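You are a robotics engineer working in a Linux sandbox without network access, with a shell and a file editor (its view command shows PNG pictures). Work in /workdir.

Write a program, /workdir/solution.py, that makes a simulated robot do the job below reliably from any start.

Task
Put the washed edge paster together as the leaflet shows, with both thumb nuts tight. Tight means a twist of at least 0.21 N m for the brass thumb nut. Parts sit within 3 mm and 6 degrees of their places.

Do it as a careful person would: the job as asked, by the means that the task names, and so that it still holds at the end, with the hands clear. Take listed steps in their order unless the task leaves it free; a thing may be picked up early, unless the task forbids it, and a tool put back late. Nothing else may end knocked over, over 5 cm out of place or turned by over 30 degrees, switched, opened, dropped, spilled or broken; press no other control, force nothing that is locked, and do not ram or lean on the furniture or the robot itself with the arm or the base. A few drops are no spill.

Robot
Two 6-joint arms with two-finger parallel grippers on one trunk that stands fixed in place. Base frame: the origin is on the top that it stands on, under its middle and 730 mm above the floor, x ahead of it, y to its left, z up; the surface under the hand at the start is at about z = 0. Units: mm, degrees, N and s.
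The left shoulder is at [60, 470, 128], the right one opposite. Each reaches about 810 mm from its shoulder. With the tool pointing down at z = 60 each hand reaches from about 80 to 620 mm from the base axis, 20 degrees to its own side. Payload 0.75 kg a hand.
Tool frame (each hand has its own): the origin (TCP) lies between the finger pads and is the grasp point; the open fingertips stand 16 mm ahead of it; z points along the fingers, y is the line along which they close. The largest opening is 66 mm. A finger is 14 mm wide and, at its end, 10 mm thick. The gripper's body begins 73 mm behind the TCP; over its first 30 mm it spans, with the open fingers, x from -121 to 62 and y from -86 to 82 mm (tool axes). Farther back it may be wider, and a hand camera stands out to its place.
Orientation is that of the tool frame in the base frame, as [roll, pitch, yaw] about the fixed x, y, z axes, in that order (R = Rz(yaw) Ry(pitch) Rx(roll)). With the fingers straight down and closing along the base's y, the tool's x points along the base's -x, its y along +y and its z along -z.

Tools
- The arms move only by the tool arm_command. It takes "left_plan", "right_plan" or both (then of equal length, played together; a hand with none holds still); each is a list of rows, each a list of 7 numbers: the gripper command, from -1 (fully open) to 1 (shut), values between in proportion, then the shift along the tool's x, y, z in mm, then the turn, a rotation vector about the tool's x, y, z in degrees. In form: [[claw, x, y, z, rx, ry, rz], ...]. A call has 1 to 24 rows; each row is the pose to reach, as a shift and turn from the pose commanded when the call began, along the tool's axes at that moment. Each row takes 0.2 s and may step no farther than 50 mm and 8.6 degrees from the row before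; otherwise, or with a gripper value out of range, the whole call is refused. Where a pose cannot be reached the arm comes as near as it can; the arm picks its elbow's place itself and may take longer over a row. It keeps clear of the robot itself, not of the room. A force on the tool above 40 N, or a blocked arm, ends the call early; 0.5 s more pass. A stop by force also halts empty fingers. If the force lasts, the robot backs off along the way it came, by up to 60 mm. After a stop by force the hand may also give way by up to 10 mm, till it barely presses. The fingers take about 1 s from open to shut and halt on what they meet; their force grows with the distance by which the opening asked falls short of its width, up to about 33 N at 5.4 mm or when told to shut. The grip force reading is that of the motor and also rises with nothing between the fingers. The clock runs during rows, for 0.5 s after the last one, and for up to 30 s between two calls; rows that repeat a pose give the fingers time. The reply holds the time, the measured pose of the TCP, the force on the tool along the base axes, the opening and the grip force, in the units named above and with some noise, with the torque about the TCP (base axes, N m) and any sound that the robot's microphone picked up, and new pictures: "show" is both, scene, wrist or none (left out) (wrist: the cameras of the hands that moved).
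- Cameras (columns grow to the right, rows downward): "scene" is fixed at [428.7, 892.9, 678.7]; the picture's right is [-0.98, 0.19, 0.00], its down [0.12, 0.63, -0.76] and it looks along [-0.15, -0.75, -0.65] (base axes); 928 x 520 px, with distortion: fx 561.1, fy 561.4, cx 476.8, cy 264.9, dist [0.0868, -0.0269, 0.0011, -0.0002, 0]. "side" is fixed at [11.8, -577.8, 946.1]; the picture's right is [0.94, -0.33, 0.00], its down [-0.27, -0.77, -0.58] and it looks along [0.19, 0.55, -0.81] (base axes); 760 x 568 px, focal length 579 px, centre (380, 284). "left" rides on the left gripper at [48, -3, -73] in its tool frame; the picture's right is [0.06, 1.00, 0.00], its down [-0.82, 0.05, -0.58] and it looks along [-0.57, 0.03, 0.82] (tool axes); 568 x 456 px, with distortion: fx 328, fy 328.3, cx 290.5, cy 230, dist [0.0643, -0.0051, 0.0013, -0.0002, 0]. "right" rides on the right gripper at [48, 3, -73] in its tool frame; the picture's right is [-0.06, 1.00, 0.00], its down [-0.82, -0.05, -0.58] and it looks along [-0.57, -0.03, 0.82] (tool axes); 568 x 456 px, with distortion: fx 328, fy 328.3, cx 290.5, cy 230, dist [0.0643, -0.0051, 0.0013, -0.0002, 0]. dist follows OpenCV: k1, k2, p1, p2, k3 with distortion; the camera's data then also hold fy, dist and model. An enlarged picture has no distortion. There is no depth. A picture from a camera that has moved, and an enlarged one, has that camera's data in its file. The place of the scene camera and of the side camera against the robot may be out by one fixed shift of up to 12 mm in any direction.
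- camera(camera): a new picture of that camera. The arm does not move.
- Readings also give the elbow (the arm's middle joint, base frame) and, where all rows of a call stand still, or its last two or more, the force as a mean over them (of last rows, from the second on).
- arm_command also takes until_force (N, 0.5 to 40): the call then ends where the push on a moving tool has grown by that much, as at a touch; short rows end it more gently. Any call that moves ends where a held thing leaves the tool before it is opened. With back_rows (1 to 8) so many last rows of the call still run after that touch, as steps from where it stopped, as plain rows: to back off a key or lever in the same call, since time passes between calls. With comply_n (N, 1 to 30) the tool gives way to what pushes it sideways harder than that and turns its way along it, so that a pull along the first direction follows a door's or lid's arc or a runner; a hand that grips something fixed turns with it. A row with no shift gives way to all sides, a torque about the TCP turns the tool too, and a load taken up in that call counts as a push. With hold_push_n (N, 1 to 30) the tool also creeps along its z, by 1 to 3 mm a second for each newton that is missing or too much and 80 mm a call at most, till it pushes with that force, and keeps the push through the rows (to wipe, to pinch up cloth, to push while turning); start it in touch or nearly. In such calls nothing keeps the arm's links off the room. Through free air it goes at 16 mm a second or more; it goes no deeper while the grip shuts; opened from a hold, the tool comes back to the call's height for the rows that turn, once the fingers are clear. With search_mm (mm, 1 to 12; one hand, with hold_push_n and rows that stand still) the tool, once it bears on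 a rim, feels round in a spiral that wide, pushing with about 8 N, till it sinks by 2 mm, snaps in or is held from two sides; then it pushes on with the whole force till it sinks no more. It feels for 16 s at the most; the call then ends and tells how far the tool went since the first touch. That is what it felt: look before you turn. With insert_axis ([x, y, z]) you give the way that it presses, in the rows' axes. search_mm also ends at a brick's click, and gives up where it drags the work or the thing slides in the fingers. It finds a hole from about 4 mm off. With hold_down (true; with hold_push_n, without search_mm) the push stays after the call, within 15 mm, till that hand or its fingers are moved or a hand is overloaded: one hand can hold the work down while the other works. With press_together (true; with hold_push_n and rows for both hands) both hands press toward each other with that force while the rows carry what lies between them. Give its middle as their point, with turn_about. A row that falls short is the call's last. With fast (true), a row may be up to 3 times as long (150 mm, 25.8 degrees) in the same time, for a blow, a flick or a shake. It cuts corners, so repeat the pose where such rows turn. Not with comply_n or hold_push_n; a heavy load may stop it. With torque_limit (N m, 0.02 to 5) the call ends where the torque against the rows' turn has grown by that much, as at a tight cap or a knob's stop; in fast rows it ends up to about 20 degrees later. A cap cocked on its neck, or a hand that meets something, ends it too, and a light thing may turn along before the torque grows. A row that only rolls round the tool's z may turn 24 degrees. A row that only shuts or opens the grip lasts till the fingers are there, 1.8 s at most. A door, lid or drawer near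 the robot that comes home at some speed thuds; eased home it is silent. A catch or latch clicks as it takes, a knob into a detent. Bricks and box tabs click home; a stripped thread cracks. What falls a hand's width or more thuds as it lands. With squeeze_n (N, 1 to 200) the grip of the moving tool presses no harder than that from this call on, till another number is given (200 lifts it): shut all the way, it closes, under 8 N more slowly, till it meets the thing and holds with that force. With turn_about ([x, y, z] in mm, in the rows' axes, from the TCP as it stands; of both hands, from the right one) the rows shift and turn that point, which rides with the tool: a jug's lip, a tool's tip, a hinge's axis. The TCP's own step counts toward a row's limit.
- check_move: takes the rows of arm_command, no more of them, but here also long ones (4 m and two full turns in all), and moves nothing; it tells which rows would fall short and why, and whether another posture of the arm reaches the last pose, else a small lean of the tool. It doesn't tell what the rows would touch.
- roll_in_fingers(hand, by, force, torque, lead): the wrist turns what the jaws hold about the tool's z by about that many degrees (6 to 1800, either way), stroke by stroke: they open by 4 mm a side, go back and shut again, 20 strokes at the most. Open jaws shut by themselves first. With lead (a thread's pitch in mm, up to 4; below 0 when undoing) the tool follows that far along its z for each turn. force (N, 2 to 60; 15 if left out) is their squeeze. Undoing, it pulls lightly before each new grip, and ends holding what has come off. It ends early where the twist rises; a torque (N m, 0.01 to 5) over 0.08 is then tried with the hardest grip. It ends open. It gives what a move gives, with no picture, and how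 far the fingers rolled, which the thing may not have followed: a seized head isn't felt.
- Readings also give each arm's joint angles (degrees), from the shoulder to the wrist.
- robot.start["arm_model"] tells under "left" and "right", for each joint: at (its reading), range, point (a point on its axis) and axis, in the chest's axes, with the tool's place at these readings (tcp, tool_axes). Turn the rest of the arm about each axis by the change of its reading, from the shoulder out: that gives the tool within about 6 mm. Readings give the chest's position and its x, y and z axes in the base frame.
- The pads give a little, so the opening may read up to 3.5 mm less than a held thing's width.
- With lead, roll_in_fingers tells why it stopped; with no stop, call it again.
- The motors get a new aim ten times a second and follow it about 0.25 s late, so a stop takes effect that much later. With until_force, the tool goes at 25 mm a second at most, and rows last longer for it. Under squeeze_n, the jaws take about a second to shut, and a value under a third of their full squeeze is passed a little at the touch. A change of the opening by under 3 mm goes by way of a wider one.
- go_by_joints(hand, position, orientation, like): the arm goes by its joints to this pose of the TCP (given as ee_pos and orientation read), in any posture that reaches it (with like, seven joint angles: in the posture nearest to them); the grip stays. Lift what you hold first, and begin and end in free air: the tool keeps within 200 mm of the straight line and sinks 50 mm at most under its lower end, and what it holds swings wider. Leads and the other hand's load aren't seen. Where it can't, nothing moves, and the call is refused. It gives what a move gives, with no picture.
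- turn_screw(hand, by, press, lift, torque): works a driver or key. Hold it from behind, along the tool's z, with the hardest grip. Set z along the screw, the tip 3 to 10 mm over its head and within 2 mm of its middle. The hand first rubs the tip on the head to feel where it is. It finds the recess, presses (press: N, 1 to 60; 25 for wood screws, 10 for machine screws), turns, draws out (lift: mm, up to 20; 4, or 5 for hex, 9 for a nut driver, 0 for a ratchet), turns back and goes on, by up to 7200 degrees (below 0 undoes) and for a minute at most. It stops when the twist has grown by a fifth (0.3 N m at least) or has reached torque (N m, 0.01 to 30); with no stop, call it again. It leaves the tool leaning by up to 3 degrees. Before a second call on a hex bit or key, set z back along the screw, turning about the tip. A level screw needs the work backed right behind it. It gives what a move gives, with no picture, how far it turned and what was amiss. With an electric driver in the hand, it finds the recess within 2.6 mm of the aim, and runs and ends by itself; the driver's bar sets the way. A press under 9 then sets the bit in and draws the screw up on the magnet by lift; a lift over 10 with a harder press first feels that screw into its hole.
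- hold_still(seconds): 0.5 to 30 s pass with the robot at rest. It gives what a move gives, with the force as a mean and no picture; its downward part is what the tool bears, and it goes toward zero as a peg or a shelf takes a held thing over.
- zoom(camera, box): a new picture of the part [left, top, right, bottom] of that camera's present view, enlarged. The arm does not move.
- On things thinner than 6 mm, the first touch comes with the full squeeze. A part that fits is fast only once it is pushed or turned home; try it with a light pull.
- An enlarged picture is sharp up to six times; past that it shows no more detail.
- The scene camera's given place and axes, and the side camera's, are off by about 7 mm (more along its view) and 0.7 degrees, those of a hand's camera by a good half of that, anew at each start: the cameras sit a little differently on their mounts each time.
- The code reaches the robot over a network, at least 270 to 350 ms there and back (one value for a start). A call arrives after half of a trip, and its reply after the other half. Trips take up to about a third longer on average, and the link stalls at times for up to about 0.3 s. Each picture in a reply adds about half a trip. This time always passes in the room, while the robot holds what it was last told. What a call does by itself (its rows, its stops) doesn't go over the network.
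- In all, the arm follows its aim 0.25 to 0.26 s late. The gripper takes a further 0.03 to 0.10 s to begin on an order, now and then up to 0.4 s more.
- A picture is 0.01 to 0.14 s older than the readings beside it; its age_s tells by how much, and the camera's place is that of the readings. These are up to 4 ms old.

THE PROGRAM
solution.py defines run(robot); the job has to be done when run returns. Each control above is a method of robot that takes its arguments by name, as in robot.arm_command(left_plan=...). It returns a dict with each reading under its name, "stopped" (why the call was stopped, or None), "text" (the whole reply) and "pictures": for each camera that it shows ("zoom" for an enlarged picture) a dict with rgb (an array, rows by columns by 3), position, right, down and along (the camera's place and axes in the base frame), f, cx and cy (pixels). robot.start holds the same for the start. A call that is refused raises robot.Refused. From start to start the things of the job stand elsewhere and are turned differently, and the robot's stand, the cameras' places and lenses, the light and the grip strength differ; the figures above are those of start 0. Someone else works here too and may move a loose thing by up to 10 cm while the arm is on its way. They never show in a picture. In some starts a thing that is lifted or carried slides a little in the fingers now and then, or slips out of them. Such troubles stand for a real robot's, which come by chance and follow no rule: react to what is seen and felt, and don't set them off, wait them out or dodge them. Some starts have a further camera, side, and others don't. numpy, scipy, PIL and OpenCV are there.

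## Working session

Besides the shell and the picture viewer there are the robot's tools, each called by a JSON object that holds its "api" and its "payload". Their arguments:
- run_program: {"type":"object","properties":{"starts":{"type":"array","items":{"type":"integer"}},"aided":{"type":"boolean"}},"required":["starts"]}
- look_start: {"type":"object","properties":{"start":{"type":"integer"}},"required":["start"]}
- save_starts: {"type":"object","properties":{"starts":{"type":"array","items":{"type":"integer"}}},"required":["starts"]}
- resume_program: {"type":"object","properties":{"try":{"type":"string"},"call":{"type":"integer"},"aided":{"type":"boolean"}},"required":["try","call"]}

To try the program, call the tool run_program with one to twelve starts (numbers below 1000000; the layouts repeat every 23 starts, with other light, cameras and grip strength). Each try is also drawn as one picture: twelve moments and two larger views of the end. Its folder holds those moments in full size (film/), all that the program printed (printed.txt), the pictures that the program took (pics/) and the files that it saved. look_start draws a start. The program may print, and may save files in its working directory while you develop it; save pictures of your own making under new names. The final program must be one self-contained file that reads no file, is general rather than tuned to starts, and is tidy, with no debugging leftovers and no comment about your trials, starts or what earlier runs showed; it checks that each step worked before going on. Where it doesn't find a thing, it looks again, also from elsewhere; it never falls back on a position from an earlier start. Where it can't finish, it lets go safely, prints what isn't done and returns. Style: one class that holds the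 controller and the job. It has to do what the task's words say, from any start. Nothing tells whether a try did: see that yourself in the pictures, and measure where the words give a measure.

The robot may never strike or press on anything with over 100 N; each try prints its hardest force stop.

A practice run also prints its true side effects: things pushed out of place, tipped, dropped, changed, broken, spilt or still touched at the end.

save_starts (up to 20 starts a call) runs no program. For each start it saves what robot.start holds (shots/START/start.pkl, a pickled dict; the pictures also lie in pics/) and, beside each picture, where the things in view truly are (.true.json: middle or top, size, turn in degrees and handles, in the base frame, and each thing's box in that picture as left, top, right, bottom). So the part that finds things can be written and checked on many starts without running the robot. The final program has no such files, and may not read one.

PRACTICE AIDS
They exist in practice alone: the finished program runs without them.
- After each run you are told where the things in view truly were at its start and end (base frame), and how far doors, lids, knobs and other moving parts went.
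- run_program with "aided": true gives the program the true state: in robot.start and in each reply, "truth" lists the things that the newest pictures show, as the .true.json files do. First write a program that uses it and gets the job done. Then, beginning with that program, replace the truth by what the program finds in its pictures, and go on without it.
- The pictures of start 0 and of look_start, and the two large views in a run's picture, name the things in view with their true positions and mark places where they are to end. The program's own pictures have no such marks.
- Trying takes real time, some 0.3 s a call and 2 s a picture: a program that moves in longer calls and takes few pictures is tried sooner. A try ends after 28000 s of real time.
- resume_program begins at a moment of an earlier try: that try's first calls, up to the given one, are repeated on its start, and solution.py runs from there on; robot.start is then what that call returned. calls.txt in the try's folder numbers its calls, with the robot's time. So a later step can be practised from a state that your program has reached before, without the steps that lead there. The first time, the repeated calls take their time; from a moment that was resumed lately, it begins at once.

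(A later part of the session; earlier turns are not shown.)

```bash
cd /workdir; cat src/f_find.py
```

```text
# ---------------------------------------------------------------- finding things

def place_shot(shot):
    """Work out, by what is known of the arm now, from where a picture was taken."""
    shot.tool = tool_at(shot.arm, shot.joints)
    shot.camera, shot.fingers = shot.tool @ shot.arm.mount, (finger_shape(shot.opening), shot.tool, 1.0)
    return shot


def find_mount(views, drawn):
    """How a camera truly sits on its hand, by where it sees the open fingertips."""
    fits, spread = [], spread_of((3.5, 3.5, 5), 0.3, drawn)
    for across, down, along in itertools.product((0, -6, 6), (0, -6, 6), (0, -9, 9)):
        guess = shift(*drawn[:3, :3] @ (across, down, along))
        fits.append(fit_shape([(view, drawn, []) for view in views], OPEN_TIPS, guess, spread))
        if fits[-1].support > 0.88:
            break
    best = max(fits, key=lambda fit: fit.support)
    print(f"fingers: {best.support:.2f}", to_step(best.pose).round(1))
    return inv(best.pose) @ drawn if best.support > 0.5 else drawn


def edge_field(view, blur):
    """The direction of the edges near each pixel, as a doubled angle."""
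    slope_x, slope_y = slopes_of(view)
    field = cv2.merge([(slope_x ** 2 - slope_y ** 2).sum(axis=2), 2 * (slope_x * slope_y).sum(axis=2)])
    field /= (slope_x ** 2 + slope_y ** 2).sum(axis=2, keepdims=True) + 0.025 ** 2
    return cv2.GaussianBlur(field, (0, 0), blur) * max(1.0, blur / 1.5)


def covered_pixels(shot, screens):
    mask = np.zeros(shot.view.size[::-1], np.uint8)
    for shape, pose, *_ in screens:
        mask |= outline_mask(shot.view, shape, inv(shot.camera) @ pose)
    return cv2.dilate(mask, np.ones((5, 5))) > 0


def like_coloured(screens, kind):
    """Of known things, only those pieces that might be taken for a thing of this kind."""
    colours = (GREYS if kind.colour in GREYS else (kind.colour,)) + ("paper", None)
    return [(Record(solids=[part for part in shape.solids if part.colour in colours]), pose) for shape, pose, _ in screens]


def make_clues(shot, kind, tolerance, screens, askew=False):
    """What a picture tells about where a thing of this kind may be. If askew, that may be in front of the screens."""
    view = shot.view
    scale = view.focal[0] / shot.camera[2, 3]
    blur, width = max(1.5, tolerance * scale), min(np.sort(kind.shape.high - kind.shape.low)[1], 60)
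    shown = free = ~covered_pixels(shot, [shot.fingers] + screens)
    tint = colour_mask(view, kind.colour)
    if askew:
        shown = ~covered_pixels(shot, [shot.fingers])
        over, free = ~free, shown & ~covered_pixels(shot, like_coloured(screens, kind))
        tint = tint * (1 - colour_mask(view, "green"))

    def square(millimetres):
        return np.ones((int(millimetres * scale) | 1,) * 2)

    if kind.colour in GREYS:
        blobs = (np.linalg.norm(edge_field(view, 1.0), axis=2) > 0.4) & (cv2.erode(tint * free, square(6)) > 0.3)
        if askew:
            blobs |= cv2.morphologyEx(np.uint8(tint * free * over > 0.5), cv2.MORPH_OPEN, square(7)) > 0
        blobs = cv2.erode(cv2.morphologyEx(np.uint8(blobs), cv2.MORPH_CLOSE, square(1.2 * width)), square(width / 2))
    else:
        blobs = cv2.morphologyEx(np.uint8((tint > 0.5) & free), cv2.MORPH_CLOSE, square(width))
        blobs = cv2.morphologyEx(blobs, cv2.MORPH_OPEN, square(7))
    return Record(view=view, back=inv(shot.camera), blur=blur, blobs=blobs, free=free,
                  field=np.int16(100 * np.dstack([edge_field(view, blur), shown])),
                  tint=np.uint8(100 * cv2.GaussianBlur(tint, (0, 0), blur / 2)))


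def blob_votes(clue, places):
    """How well the picture shows each place, and the same where it shows a blob there."""
    seen = carry(clue.back, places)
    pixels, distance = project(clue.view, seen).round().astype(int), np.linalg.norm(seen, axis=-1)
    inside = in_picture(clue.view, pixels) & (distance < 650)
    (columns, rows), votes = pixels[inside].T, np.zeros((2,) + inside.shape)
    votes[0, inside] = clue.free[rows, columns] * (400 / distance[inside]) ** 2
    votes[1, inside] = votes[0, inside] * clue.blobs[rows, columns]
    return votes


def seed_groups(clues, heights, spacing, most):
    """Groups of places at these heights where most pictures show a blob, each with the pictures that show it best."""
    grid = np.stack(np.meshgrid(np.arange(-40, 680, spacing), np.arange(-650, 650, spacing), [0.0]), -1)[:, :, 0]
    layers = []
    for height in heights:
        sights, votes, voters = sum(np.r_[both, both[1:] > 0] for both in (blob_votes(clue, grid + height * Z) for clue in clues))
        layers.append((votes > 0.5 * sights + 0.1) & (voters >= min(len(heights), 2)))
    groups, count = label(layers, np.ones((3, 3, 3)))
    for number in range(1, count + 1):
        layer, row, column = np.nonzero(groups == number)
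        places = grid[row, column] + np.outer(np.take(heights, layer), Z)
        worth = np.array([blob_votes(clue, places)[1].sum() for clue in clues])
        if len(places) > 3:
            yield places, [clues[k] for k in np.argsort(-worth)[:most] if worth[k] > 0]


def match_places(clue, kind, pose, offsets):
    """How well the picture shows the kind in this pose, shifted by each offset, and how much of it is in view."""
    edges = visible_edges(clue.view, kind.shape, clue.back @ pose, most=60, whole=True)
    if len(edges.index) < 10:
        return np.zeros((2, len(offsets)))
    seen = np.float32(carry(clue.back @ pose, edges.point)) + np.float32(offsets @ clue.back[:3, :3].T)[:, None]
    pixels = project(clue.view, seen)
    field = sample(clue.field, pixels) / np.float32(100)
    x, y = edges.normal.T
    own = edges.colour == kind.colour
    inner, beyond = (sample(clue.tint, pixels + k * clue.blur * edges.normal) / np.float32(100) for k in (-1.3, 1.3))
    score = np.minimum(field[..., 0] * (x * x - y * y) + field[..., 1] * 2 * x * y, 1.0) * (1 - 0.7 * own * (1 - inner))
    if kind.colour not in GREYS:
        score = np.where(own & edges.outer, (score + inner) / 2 - beyond, score)
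    shown = in_picture(clue.view, pixels) * field[..., 2]
    return np.array([(score * shown).mean(axis=1), shown.mean(axis=1)])


def pictures_for(kind):
    """How many pictures it takes to show all of a thing."""
    return max(3, int(kind.shape.radius / 28))


def alike(kind, pose, other):
    corners, there = kind.shape.corners, carry(other, kind.shape.corners)
    return any(np.linalg.norm(carry(pose @ twin, corners) - there, axis=1).max() < kind.shape.radius / 2
               for twin in kind.twins)


def distinct(proposals, kind, screens, count):
    """The best few of these proposals that are unlike each other and do not lie in something else."""
    chosen, others = [], [screen[:2] for screen in screens]
    for proposal in sorted(proposals, key=lambda proposal: -proposal.score)[:150]:
        if len(chosen) == count or proposal.score < 0.2:
            break
        if not any(alike(kind, proposal.pose, other.pose) for other in chosen) and (
                gap_to(others, kind.shape, proposal.pose) > -8):
            chosen.append(proposal)
    return chosen


def best_place(clues, kind, pose, offsets):
    offsets = offsets[offsets[:, 2] + lowest_point(kind.shape, pose) > -3 - kind.shape.radius / 20]
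    if not len(offsets):
        return Record(score=0.0, pose=pose)
    total, shown = sum(match_places(clue, kind, pose, offsets) for clue in clues)
    score = total / (shown + 0.3)
    return Record(score=score.max(), pose=shift(*offsets[np.argmax(score)]) @ pose)


def propose(shots, kind, rests, screens):
    """Rough poses, the likeliest first, in which a thing of this kind may lie on the table."""
    tolerance = max(2.0, kind.shape.radius / 22)
    clues, proposals = [make_clues(shot, kind, tolerance, screens) for shot in shots], []
    for rest in rests:
        mark = carry(rest, kind.mark)
        same = (np.abs(rest[2, :3] @ kind.twins[:, :3, :3] - rest[2, :3]).max(axis=1) < 0.01).sum()
        yaws = np.arange(*(kind.yaws or (0, 360 / same)), np.degrees(2 * tolerance / kind.shape.radius))
        for places, best_clues in seed_groups(clues, [mark[2]], 1.6 * tolerance, pictures_for(kind)):
            middle = places.mean(axis=0)
            found = [best_place(best_clues, kind, shift(*middle) @ turn(Z, yaw) @ shift(*-mark) @ rest, places - middle)
                     for yaw in yaws]
            for rank, proposal in enumerate(distinct(found, kind, screens, 3)):
                proposals.append(Record(score=proposal.score * 0.8 ** rank, pose=proposal.pose))
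    return sorted(proposals, key=lambda proposal: -proposal.score)


def propose_askew(shots, kind, screens):
    """Rough poses, the likeliest first, in which a thing of this kind may lie on other things or lean against them."""
    rng, tolerance, proposals = np.random.default_rng(0), max(2.5, kind.shape.radius / 16), []
    clues = [make_clues(shot, kind, tolerance, screens, True) for shot in shots]
    supports = [(shape, inv(pose)) for shape, pose, _ in screens if shape is not MAST and shape is not PEDESTAL]
    groups = [(rng.permutation(places)[:200], len(places), best_clues)
              for places, best_clues in seed_groups(clues, np.arange(8, 130, 5.0), 5.0, 4)]
    groups = [group for group in groups if any(
        depth_inside(shape, carry(back, group[0])).max() > -kind.shape.radius for shape, back in supports)]
    for places, _, best_clues in sorted(groups, key=lambda group: -group[1])[:3]:
        found = [best_place(best_clues, kind, turn(rotation, 1.0) @ shift(*-kind.mark), places)
                 for rotation in Rotation.random(900, random_state=0).as_rotvec(degrees=True)]
        for degrees in (9, 5):
            seeds = distinct(found, kind, screens, 8)
            found = seeds + [best_place(best_clues, kind, seed.pose @ turned_about(kind.mark, rng.normal(size=3), degrees),
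                                        rng.normal(size=(60, 3)) * degrees / 2) for seed in seeds * 24]
        proposals += distinct(found, kind, screens, 3)
    return sorted(proposals, key=lambda proposal: -proposal.score)


def resting_spread(kind, pose, millimetres, degrees, lift):
    """The spread of a thing that lies on the table. A roller may also rest on something, up to about lift higher."""
    level = inv(pose) @ shift(*carry(pose, kind.centre))
    if kind.round_about is X:
        level = level @ turn(Z, yaw_of(pose))
        return spread_of((millimetres, millimetres, lift), (0.1, lift / 2, degrees), level)
    return spread_of((millimetres, millimetres, 0.7), (0.4, 0.4, degrees), level)


def confirm(shots, kind, pose, screens, askew=False):
    """Fit a proposal to the pictures that show it best."""
    views = [(shot.view, shot.camera, [shot.fingers] + screens) for shot in shots]
    worth = []
    for view, camera, blocking in views:
        back = inv(camera)
        edges = visible_edges(view, kind.shape, back @ pose, [(s, back @ p, m) for s, p, m in blocking[:1]], 2000)
        worth.append(edges.outer.sum() / np.linalg.norm(camera[:3, 3] - pose[:3, 3]) ** 2)
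    size = max(2.5, kind.shape.radius / 30)
    degrees = np.degrees(1.3 * size / kind.shape.radius)
    spread = spread_of(size, 1.5 * degrees, shift(*kind.centre)) if askew else resting_spread(kind, pose, size, degrees, 8.0)
    fit = fit_shape([views[k] for k in np.argsort(worth)[::-1][:pictures_for(kind)]], kind.shape, pose, spread, most=250)
    marks = [fit.support, fit.outer_support] + [fit.rim_support] * 2 * (kind is KEEPER)
    fit.quality = np.mean(marks) * min(1.0, fit.count / 150) ** 0.5
    return fit


def centre_leaflet(shots, pose, screens):
    """The borders of the leaflet's panels look like its ends. Slide it along its length to where the paper is."""
    along = np.arange(-600, 601, 5.0)
    foot = np.array([[(x, y, z) for x in along] for y, z in ((-94, 7), (-88, 18), (-80, 33))])
    paper, shown = np.zeros((2, len(along)))
    for shot in shots:
        seen = carry(inv(shot.camera) @ pose, foot)
        pixels = project(shot.view, seen)
        free = in_picture(shot.view, pixels) * (seen[..., 2] > 50) * (
            sample(np.uint8(covered_pixels(shot, [shot.fingers] + screens)), pixels) == 0)
        paper += (free * sample(colour_mask(shot.view, "paper"), pixels)).sum(axis=0)
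        shown += free.sum(axis=0)
    length = np.ones(int(np.ptp(LEAFLET.shape.corners[:, 0]) / 5) + 1)
    cover = np.convolve((paper - 0.35 * shown) / (shown + 2), length, "same") - np.abs(along) / 1000
    return pose @ shift(along[np.argmax(cover)])


def unlikeliness(kind, pose, screens, mirages, askew):
    """What speaks against a thing in this pose: it is not upright, lies in another or in the table, is askew with
    nothing to rest on, or was sought there in vain."""
    centre, upright = carry(pose, kind.centre), kind.rests[0] @ kind.twins
    gap, foot = gap_to([screen[:2] for screen in screens], kind.shape, pose), lowest_point(kind.shape, pose)
    toppled = (upright[:, 2, :3] @ pose[2, :3]).max() < 0.9
    missed = sum(other.kind is kind and np.linalg.norm(carry(other.pose, kind.centre) - centre) < 15 for other in mirages)
    return (toppled * (0.04 + max(centre[2] - foot - kind.centre[2], 0) / 150) + max(-min(gap, foot) - 4, 0) / 30
            + askew * (0.08 + max(gap - 4, 0) / 60) + 0.12 * missed)


def find_kind(shots, kind, screens, mirages, effort):
    """The best fit of a thing of this kind in the pictures, or None.

    With an effort of 0 a clear upright one will do; with 2, one that lies askew is looked for too."""
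    fits, behind = [], [screen for screen in screens if screen[0] is not CRADLE.shape]

    def judge(poses, askew=False):
        for pose in poses:
            fits.append(confirm(shots, kind, pose, screens, askew))
            fits[-1].quality -= unlikeliness(kind, fits[-1].pose, screens, mirages, askew)
            fits[-1].askew = askew
        fits.sort(key=lambda fit: -fit.quality)

    for rests in (kind.rests[:1], kind.rests[1:]):
        if rests and (effort or not fits or fits[0].quality < max(kind.sure, 0.6)):
            judge(proposal.pose for proposal in propose(shots, kind, rests, behind)[:4 + len(rests)])
    if effort > 1 and not (fits and fits[0].quality > 0.72):
        judge([proposal.pose for proposal in propose_askew(shots, kind, screens)[:5]], True)
        for fit in [fit for fit in fits if fit.askew][:2 * (kind.round_about is not X)]:
            judge([fit.pose @ turned_about(kind.shape.middle, axis, angle)
                   for axis in (X, Y, Z) for angle in (-90, 90, 180)], True)
    if fits and kind is LEAFLET:
        fits = [confirm(shots, kind, centre_leaflet(shots, fits[0].pose, screens), screens)]
    print(f"  {kind.name}:", *(f"{fit.quality:.2f}@{fit.pose[:3, 3].round()}" for fit in fits[:3]))
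    return fits[0] if fits and fits[0].quality > kind.sure else None


def looks_hollow(shot, pose):
    """Whether the top of a trough that lies flat is darker inside than along its rim."""
    top = TROUGH.shape.high[2] * (pose[2, 2] > 0)
    free, light = np.uint8(~covered_pixels(shot, [shot.fingers])), []
    for inset in (1.5, 9.0):
        corners = rounded_outline(*TROUGH.shape.high[:2] - inset, 1.0, top)
        ring = np.linspace(corners, np.roll(corners, 1, axis=0), 12)
        pixels = project(shot.view, carry(inv(shot.camera) @ pose, ring))
        light.append(np.where(in_picture(shot.view, pixels) & (sample(free, pixels) > 0),
                              sample(shot.view.tone, pixels)[..., 0], np.nan))
    print("  hollow", np.nanmean(light[0] - light[1]))
    return np.nanmean(light[0] - light[1]) > 0.06
```

```bash
cd /workdir; sed -n 1,450p src/g_job.py
```

```text
# ---------------------------------------------------------------- the robot and its job

class EdgePasterJob:
    def __init__(self, robot):
        self.robot = robot
        self.troubles = (RuntimeError, robot.Refused)
        self.arms = [make_arm(hand, robot.start) for hand in ("left", "right")]
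        self.frame = None
        self.things = []
        self.shunned = []
        self.mirages = []
        self.lost_at = {}
        self.frame_in_doubt = False

    # ------------------------------------------------------------ moving

    def note(self, reply):
        for arm in self.arms:
            arm.reading = read_joints(reply, arm.hand, arm.drawn_shoulder)
            arm.opening = max(reply[arm.hand + "_opening"], 0.0)
        return reply

    def resume(self, arm, reply):
        """After a call that moved the arm by itself, take its aim to be where it stands."""
        sag = gravity_sag(arm.reading)
        measured = "commanded pose is now the measured one" in reply["text"]
        arm.intent, arm.aim = arm.reading, arm.reading - (0 if measured else sag)
        arm.leaning, arm.adrift = np.sign(sag) * measured, True

    def anchor(self, arm):
        """Rows tell only changes of the aim. In free air, tell the arm the aim itself, and bend a straight elbow."""
        bend = (40 - arm.reading[2]) / (TUCKED[2] - arm.reading[2]) if arm.reading[2] < LOWEST[2] else 0.0
        joints = np.clip(arm.reading + bend * (TUCKED - arm.reading) * (0, 1, 1, 0, 1, 0), LOWEST, HIGHEST)
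        aim = joints - gravity_sag(joints)
        tool = tool_pose(arm.drawn_shoulder, aim)
        try:
            self.note(self.robot.go_by_joints(
                hand=arm.hand, position=tool[:3, 3].tolist(), like=np.insert(aim * JOINT_SIGNS[arm.hand], 2, 0).tolist(),
                orientation=Rotation.from_matrix(tool[:3, :3]).as_euler("xyz", degrees=True).tolist()))
        except self.robot.Refused as refusal:
            print(refusal)
            return
        arm.aim, arm.leaning, arm.adrift = aim, np.zeros(6), False

    def play(self, arm, rows, **limit):
        """Play rows. Being stopped is a trouble unless a limit asked for it, and so is falling short."""
        reply = self.note(self.robot.arm_command(**{arm.hand + "_plan": rows}, show="none", **limit))
        short = "out of reach" in reply["text"]
        if reply["stopped"] or short:
            self.resume(arm, reply)
        if short or (reply["stopped"] and not limit):
            raise RuntimeError(f"the {arm.hand} hand was held up: {reply['stopped'] or 'out of reach'}")
        return reply

    def permits(self, arm, tool, opening):
        """Whether the robot lets the hand come down to this pose. It is asked where that is near its own body."""
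        inward = toward_body(arm, tool, opening)
        if inward is None:
            return True
        goal = lean_into_reach(arm, shift(*4 * inward) @ tool)
        if goal is None:
            return False
        for other in self.arms:
            self.park(other)
        down = climb(arm, goal, CRUISE_HEIGHT)[::2][:10][::-1]
        back, claw = inv(tool_pose(arm.drawn_shoulder, arm.aim)), 1 - 2 * opening / WIDE_OPEN
        rows = [[claw] + to_step(back @ tool_pose(arm.drawn_shoulder, joints - gravity_sag(joints))).tolist()
                for joints in [*np.linspace(arm.reading, down[0], 14)[1:-1], *down]]
        return "fall short" not in self.robot.check_move(**{arm.hand + "_plan": rows})["text"]

    def send(self, arm, aims):
        """Play these joint aims, one a row."""
        for first in range(0, len(aims), 22):
            back, batch = inv(tool_pose(arm.drawn_shoulder, arm.aim)), aims[first:first + 22]
            self.play(arm, [[arm.claw] + to_step(back @ tool_pose(arm.drawn_shoulder, aim)).tolist() for aim in batch])
            arm.aim = batch[-1]

    def follow(self, arm, path, pace=30.0, touching=False):
        """Lead the joints along a path, at most pace mm a row, aiming past it by their sag and friction.

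        In free air the path starts from the readings. In touch it starts from what was last intended, so that
        the arm keeps pressing."""
        start = farthest = arm.intent if touching else arm.reading
        lead, aims = arm.aim + gravity_sag(start) - start, [arm.aim]
        trust = np.where(np.abs(path[-1] - start) > JOINT_PLAY, 0.0 if touching else 0.6, 0.0)
        for joints in path:
            ahead = joints - farthest
            turns = (np.abs(ahead) > JOINT_PLAY) & (ahead * arm.leaning <= 0)
            arm.leaning = np.where(turns, np.sign(ahead), arm.leaning)
            farthest = np.where(ahead * arm.leaning > 0, joints, farthest)
            slack = np.where(turns, 1.0, trust) * (arm.leaning * friction_lag(joints) - lead)
            if len(aims) == 1 and np.any(turns):
                aims.append(arm.aim + 0.8 * slack)
            lead, trust = lead + slack, 0.0
            aims.append(joints - gravity_sag(joints) + lead)
        arm.intent = path[-1]
        self.send(arm, paced(arm, np.array(aims), pace))

    def relax(self, arm):
        """Stop pressing, so that the hand does not spring away when it lets go."""
        self.send(arm, paced(arm, np.array([arm.aim, arm.reading - gravity_sag(arm.reading)]), 8.0))
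        arm.intent, arm.leaning = arm.reading, np.zeros(6)

    def glide(self, arm, tool, pace=12.0, touching=False):
        """Move the tool in a straight line."""
        start = tool_at(arm, arm.intent if touching else arm.reading)
        step = to_step(inv(start) @ tool)
        count = int(max(np.linalg.norm(step[:3]) / 8, np.linalg.norm(step[3:]) / 6)) + 1
        path = [lean_into_reach(arm, start @ from_step(step * (k + 1) / count)) for k in range(count)]
        if any(joints is None for joints in path):
            raise RuntimeError(f"the {arm.hand} hand cannot reach there")
        self.follow(arm, path, pace, touching)

    def ease(self, arm, tool, point=FINGERTIP * Z):
        """Make a last small correction."""
        goal = fine_step(arm, tool, point)
        if goal is None:
            raise RuntimeError(f"the {arm.hand} hand cannot reach there")
        self.follow(arm, [goal], 6.0)

    def travel(self, arm, goal):
        if goal is None:
            raise RuntimeError(f"the {arm.hand} hand cannot reach there")
        if arm.adrift and underside(arm, arm.reading) > 130:
            self.anchor(arm)
        self.follow(arm, find_route(arm, goal, self.obstacles(arm.load)))

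    def set_jaws(self, arm, opening):
        arm.claw = float(np.clip(1 - 2 * opening / WIDE_OPEN, -1, 1))
        self.note(self.robot.arm_command(**{arm.hand + "_plan": [[arm.claw] + [0] * 6]}, show="none"))

    def open_wide(self, arm):
        if not arm.load and (arm.claw > -1 or arm.opening < WIDE_OPEN - 2):
            self.rise(arm)
            self.set_jaws(arm, WIDE_OPEN)

    def rise(self, arm):
        """Go straight up, above everything on the table."""
        path = climb(arm, arm.reading, CRUISE_HEIGHT)[1:]
        if path:
            self.follow(arm, path, 12.0)

    def park(self, arm):
        if np.abs(arm.reading - TUCKED).max() > 5:
            self.travel(arm, TUCKED)

    def take_turn(self, arm):
        for other in self.arms:
            if other is not arm:
                self.park(other)

    def obstacles(self, *but):
        things = [(thing.kind.shape, thing.pose) for thing in self.things if not any(thing is other for other in but)]
        if not self.known(LEAFLET):
            things.append((BACK_OF_TABLE, np.eye(4)))
        return things + [(MAST, np.eye(4))] + [(PEDESTAL, arm.shoulder) for arm in self.arms]

    # ------------------------------------------------------------ looking

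    def known(self, kind):
        return [thing for thing in self.things if thing.kind is kind]

    def loose(self):
        return [thing for thing in self.things if not thing.seat and len(thing.kind.grasps)]

    def screens(self, *but):
        return [(shape, pose, 0.7) for shape, pose in self.obstacles(*but) if shape is not BACK_OF_TABLE]

    def look(self, arm):
        view = make_view(self.robot.camera(camera=arm.hand)["pictures"][arm.hand])
        joints = solve_joints(arm.drawn_shoulder, view.pose @ inv(arm.drawn_mount))
        shot = place_shot(Record(view=view, arm=arm, joints=joints, opening=round(arm.opening)))
        if arm.load:
            arm.load.pose = shot.tool @ arm.load.in_hand
        return shot

    def look_around(self, arm, places, shots, need, distance):
        """Add pictures, one at a time, until the places have been seen that well."""
        for _ in range(6):
            wanted = np.full(len(places), need)
            for shot in shots:
                shown = sight(shot.arm, shot.camera[None], places)[0]
                for thing in self.known(FRAME) + self.known(LEAFLET):
                    back = inv(thing.pose)
                    shown *= ~hidden_by(thing.kind.shape, carry(back, shot.camera[:3, 3]), carry(back, places + 5 * Z))
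                wanted -= shown
            goal = next_view(arm, places, wanted, distance, self.obstacles())
            if goal is None:
                return
            self.take_turn(arm)
            self.open_wide(arm)
            self.travel(arm, goal)
            shots.append(self.look(arm))
            yield shots[-1]

    def look_over(self, places, shots, need, distance):
        """Let each arm look at the places on its side."""
        for arm in sorted(self.arms, key=lambda arm: -np.abs(arm.reading - TUCKED).max()):
            reach = np.linalg.norm(places[:, :2] - arm.shoulder[:2, 3], axis=1)
            own = (places[:, 1] * np.sign(arm.shoulder[1, 3]) >= 0) & (reach > 120) & (reach < 680)
            if own.any():
                list(self.look_around(arm, places[own], shots, need, distance))

    def fit(self, shot, thing, spread, guess=None):
        return fit_shape([(shot.view, shot.camera, [shot.fingers] + self.screens(thing))], thing.kind.shape,
                         thing.pose if guess is None else guess, spread)

    def refit(self, shot, thing, narrow, wide, guess=None):
        """Fit a thing that has most likely stayed within the narrow spread, but may have slipped within the wide."""
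        stayed = self.fit(shot, thing, narrow, guess)
        slipped = self.fit(shot, thing, wide, guess)
        return slipped if slipped.support > stayed.support + 0.12 else stayed

    def find_frame(self, arm, shots):
        """Look around until a picture shows the frame, and take its rough pose from that."""
        middle = TABLE[np.linalg.norm(TABLE[:, :2] - (290, 0), axis=1) < 230]
        for shot in self.look_around(arm, middle, [], 2.0, 410):
            shots.append(shot)
            guesses = [proposal.pose @ half for proposal in propose([shot], FRAME, FRAME.rests, [])[:2]
                       for half in HALF_TURNS]
            fits = [fit_shape([(shot.view, shot.camera, [shot.fingers])], FRAME.shape, guess,
                              spread_of((5, 5, 12), 3.0)) for guess in guesses]
            best = max(fits, key=lambda fit: fit.support, default=None)
            print("frame:", [round(fit.support, 2) for fit in fits])
            if best and best.support > 0.58 and best.count > 200:
                ray = best.pose[:3, 3] - shot.camera[:3, 3]
                return shift(*best.pose[:3, 3] - ray * best.pose[2, 3] / ray[2]) @ turn(Z, yaw_of(best.pose))
        return None

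    def circle_frame(self, arm):
        """Pictures of the frame from six postures that differ as much as may be."""
        self.take_turn(arm)
        self.open_wide(arm)
        postures = looking_postures(arm, [self.frame.pose[:3, 3] + 30 * Z], (290, 340), (0, 15, 32))[0]
        chosen, apart, shots = [], 1000 - strain(arm, postures), []
        for _ in range(6):
            joints = first_free(arm, postures[np.argsort(-apart)], self.obstacles())
            if joints is None:
                raise RuntimeError(f"the {arm.hand} hand cannot get a look at the frame")
            chosen.append(joints)
            apart = np.minimum(apart, np.linalg.norm((postures - joints) * (1, 1, 1, 1, 1, 0.3), axis=1))
        while chosen:
            self.travel(arm, chosen.pop(int(np.argmin([np.abs(goal - arm.reading).max() for goal in chosen]))))
            shots.append(self.look(arm))
        return shots

    def calibrate(self, arm, shots, sightings):
        """Learn how the camera sits on the hand from the fingertips, and how the arm truly stands from the frame."""
        arm.mount = find_mount([shot.view for shot in shots], arm.drawn_mount)
        before = len(sightings)
        self.frame.pose, covariance = fit_errors(self.arms, sightings, self.frame.pose)
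        for shot in shots:
            effects = error_effects(self.arms, arm, shot.joints, self.frame.pose)
            spread = root_of(effects @ covariance @ effects.T + np.diag([2] * 3 + [0.2] * 3))
            fit = self.fit(place_shot(shot), self.frame, spread)
            print(f"{arm.hand} calibration: {fit.support:.2f}", to_step(inv(self.frame.pose) @ fit.pose).round(1))
            if fit.support > 0.5:
                sightings.append((arm, shot.joints, inv(shot.camera) @ fit.pose, fit.covariance))
                self.frame.pose, covariance = fit_errors(self.arms, sightings, self.frame.pose)
        print(f"{arm.hand} errors {np.linalg.norm(arm.errors):.1f}", self.frame.pose[:2, 3], yaw_of(self.frame.pose))
        return len(sightings) - before >= 4 and np.linalg.norm(arm.errors) < 8

    def survey(self):
        """Find the frame, calibrate both arms on it, and find everything else."""
        for first in self.arms * 2:
            shots, sightings, self.things = [], [], []
            pose = self.find_frame(first, shots)
            if pose is None:
                continue
            self.frame = make_thing(FRAME, pose)
            self.things.append(self.frame)
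            for arm in sorted(self.arms, key=lambda arm: arm is not first):
                shots += self.circle_frame(arm)
                if not self.calibrate(arm, shots[-6:], sightings):
                    break
            else:
                shots = [place_shot(shot) for shot in shots]
                for need in (1.0, 2.0, 3.0):
                    self.look_over(TABLE, shots, need, 410)
                    if self.take_stock(shots, STOCK, int(need > 1)):
                        break
                return True
            for arm in self.arms:
                with_errors(arm, 0 * arm.errors)
        raise RuntimeError("the frame was not found")

    def take_stock(self, shots, stock, effort):
        """Find in the pictures what is missing of the stock. Tells whether all of it is known now."""
        for kind, count in stock:
            while len(self.known(kind)) < count:
                fit = find_kind(shots, kind, self.screens(), self.mirages, max(effort, kind is NUT))
                fit = fit or (effort and self.unmask(shots, kind))
                if not fit:
                    break
                self.things.append(make_thing(kind, fit.pose, len(stock) == 1))
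        return all(len(self.known(kind)) >= count for kind, count in stock)

    def unmask(self, shots, kind):
        """The fit of a thing that was taken for something else, which is then forgotten; or None."""
        others = [thing for thing in self.loose() if thing.kind is not kind]
        screens = self.screens(*others)
        fit = find_kind(shots, kind, screens, self.mirages, 1)
        rivals = [other for other in others if fit and gap_between(other.kind.shape, other.pose, kind.shape, fit.pose) < -4]
        if not rivals or any(confirm(shots, rival.kind, rival.pose, screens).quality > fit.quality - 0.03 for rival in rivals):
            return None
        for rival in rivals:
            self.forget(rival)
        return fit

    def forget(self, thing):
        self.things = [other for other in self.things if other is not thing]
        self.lost_at[thing.kind.name] = thing.pose[:2, 3]

    def search(self, kind):
        """Look for what is missing of a kind, in ever wider circles round where it was last known to be."""
        shots, stock = [], [entry for entry in STOCK if entry[0] is kind]
        distances = np.linalg.norm(TABLE[:, :2] - self.lost_at.get(kind.name, (250, 0)), axis=1)
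        for radius, need, distance in ((130, 1.5, 300), (280, 1.5, 380), (0, 0, 0), (2000, 1.0, 410), (2000, 2.5, 340)):
            if radius:
                self.look_over(TABLE[distances < radius], shots, need, distance)
            else:
                shots += self.circle_frame(self.arms[int(self.frame.pose[1, 3] < 0)])
            if shots and self.take_stock(shots, stock, 2):
                return

    def find_moved_frame(self):
        """Look from above for the frame, which is not where it was."""
        parts, shots = [thing for thing in self.things if thing.seat], []
        for need in (1.5, 3.0):
            self.look_over(TABLE[np.linalg.norm(TABLE[:, :2] - self.frame.pose[:2, 3], axis=1) < 200], shots, need, 380)
            others = self.screens(self.frame, *parts)
            fits = []
            for pose in [self.frame.pose] + [proposal.pose for proposal in propose(shots, FRAME, FRAME.rests, others)[:3]]:
                mounted = [(part.kind.shape, pose @ inv(self.frame.pose) @ part.pose, 2.0) for part in parts]
                fits.append(confirm(shots, FRAME, pose, others + mounted))
            best = max(fits, key=lambda fit: fit.quality)
            print("  frame again:", [round(fit.quality, 2) for fit in fits], to_step(inv(self.frame.pose) @ best.pose).round(1))
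            if best.quality > 0.55:
                self.move_frame(flattened(best.pose))
                return
        raise RuntimeError("the frame was not found again")

    def move_frame(self, pose):
        change, self.frame.pose = pose @ inv(self.frame.pose), pose
        for thing in self.things:
            if thing.seat:
                thing.pose = change @ thing.pose

    def refit_frame(self, shot):
        """Update the frame's pose, and that of the parts in it, from a close picture."""
        flat = flattened(self.frame.pose)
        fit = self.refit(shot, self.frame, spread_of(0.5, (0.1, 0.1, 0.2)), spread_of((5, 5, 0.7), (0.2, 0.2, 2.5)), flat)
        print(f"  frame: {fit.support:.2f} of {fit.count}", to_step(inv(flat) @ fit.pose).round(1))
        if fit.count < 40:
            return
        if fit.support < 0.42:
            self.frame_in_doubt = True
            raise RuntimeError("the frame is not where it was")
        self.move_frame(fit.pose)

    def refit_loose(self, shot, thing):
        """Update the pose of a part that lies about where it is thought to."""
        degrees = min(6, 300 / thing.kind.shape.radius)
        fit = self.refit(shot, thing, resting_spread(thing.kind, thing.pose, 4, degrees, 2),
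                         spread_of(6, degrees, shift(*thing.kind.centre)))
        print(f"  {thing.kind.name}: {fit.support:.2f} of {fit.count}", to_step(inv(thing.pose) @ fit.pose).round(1))
        if fit.support < 0.45:
            return False
        thing.pose = fit.pose
        return True

    def refit_load(self, shot, arm):
        """Update how the part sits between the fingers. Tells whether it was seen there, and has not swung round."""
        thing = arm.load
        if not self.holds(arm, thing):
            raise RuntimeError(f"the {thing.kind.name} has left the fingers")
        pads = inv(thing.in_hand) @ shift(PAD_MIDDLE, 0, FINGERTIP - 4)
        wide = spread_of((5, 0.5, 4), (1, 10, 1), pads)
        fit = self.refit(shot, thing, spread_of((1.0, 0.4, 0.5), (0.5, 2.0, 0.5), pads), wide)
        if fit.support < 0.5:
            swung = max((self.fit(shot, thing, wide, thing.pose @ pads @ turn(Y, angle) @ inv(pads))
                         for angle in (-90, -70, -50, -30, 30, 50, 70, 90)), key=lambda fit: fit.support)
            fit = swung if swung.support > max(fit.support + 0.15, 0.5) else fit
        print(f"  held {thing.kind.name}: {fit.support:.2f} of {fit.count}",
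              to_step(inv(shot.tool) @ fit.pose @ inv(thing.in_hand)).round(1), arm.opening)
        if fit.support < 0.3:
            return False
        swing = np.linalg.norm(to_step(inv(thing.pose) @ fit.pose)[3:])
        thing.pose, thing.in_hand = fit.pose, inv(shot.tool) @ fit.pose
        return swing < 40

    def check_load(self, shot, arm):
        if not self.refit_load(shot, arm):
            raise RuntimeError(f"the {arm.load.kind.name} is not in the fingers as it should be")

    # ------------------------------------------------------------ handling parts

    def seat_stops(self, thing, seat, entry):
        kind, obstacles = thing.kind, self.obstacles(thing)
        place, stroke = self.frame.pose @ shift(*seat), entry - seat[2] + 6
        return [make_stop(arm, kind, place, obstacles, self.permits, self.shunned, stroke, True) for arm in self.arms]

    def plan_move(self, things, seats, entry):
        """Pair the loose parts with the free seats. Gives a part, its seat and the next move that brings it nearer."""
        pairs = {}
        for i, thing in enumerate(things):
            sources = [make_stop(arm, thing.kind, thing.pose, self.obstacles(thing), self.permits, self.shunned)
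                       for arm in self.arms]
            for j, seat in enumerate(seats):
                targets = self.seat_stops(thing, seat, entry)
                move = cheapest(best_move(source, target) for source, target in zip(sources, targets))
                pairs[i, j] = Record(thing=thing, seat=seat, sources=sources, targets=targets, move=move,
                                     cost=min(move.cost, 12.0) if move else 12.0)
        pair = pairs[min(pairs, key=lambda key: 1.01 * pairs[key].cost + sum(
            other.cost for (i, j), other in pairs.items() if i != key[0] and j != key[1]))]
        kind, obstacles, move = pair.thing.kind, self.obstacles(pair.thing), pair.move
        if pair.cost > 5:
            relay = relay_moves(pair.sources, pair.targets, obstacles, kind.rests)
            if relay and (move is None or relay.cost + 3 < move.cost):
                move = relay
        move = move or relay_moves(pair.sources, [], obstacles, righting_rests(kind, pair.thing.pose))
        if move:
            print(f"{kind.name}: {move.arm.hand} hand, cost {move.cost:.1f}, to the {'frame' if move.target.seat else 'table'}")
        return pair.thing, pair.seat, move

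    def push_free(self, thing):
        """Push a part that no hand can take a little way across the table."""
        push = plan_push(self.arms, thing.kind, thing.pose, self.obstacles(thing), self.permits)
        if push is None:
            raise RuntimeError(f"no hand can get at the {thing.kind.name}")
        arm = push.arm
        self.take_turn(arm)
        self.rise(arm)
        self.set_jaws(arm, 2)
        self.travel(arm, lean_into_reach(arm, raised(push.start, 40)))
        self.come_down(arm, push.start)
        for share in (0.5, 1.0):
            self.glide(arm, shift(*share * push.stroke) @ push.start, 6.0)
        self.glide(arm, shift(*0.9 * push.stroke + 10 * Z) @ push.start, 6.0)
        thing.pose = shift(*push.stroke) @ thing.pose
        self.rise(arm)

    def holds(self, arm, thing):
        return -4.5 < arm.opening - thing.kind.widths[thing.grasp] < 2.5

    def come_down(self, arm, tool):
        """Lower the hand to this pose from not far above it, and stop if it meets something on the way."""
        for height in (max(tool_at(arm, arm.reading)[2, 3] - tool[2, 3] - 12, 12), 12, 6, 2):
```

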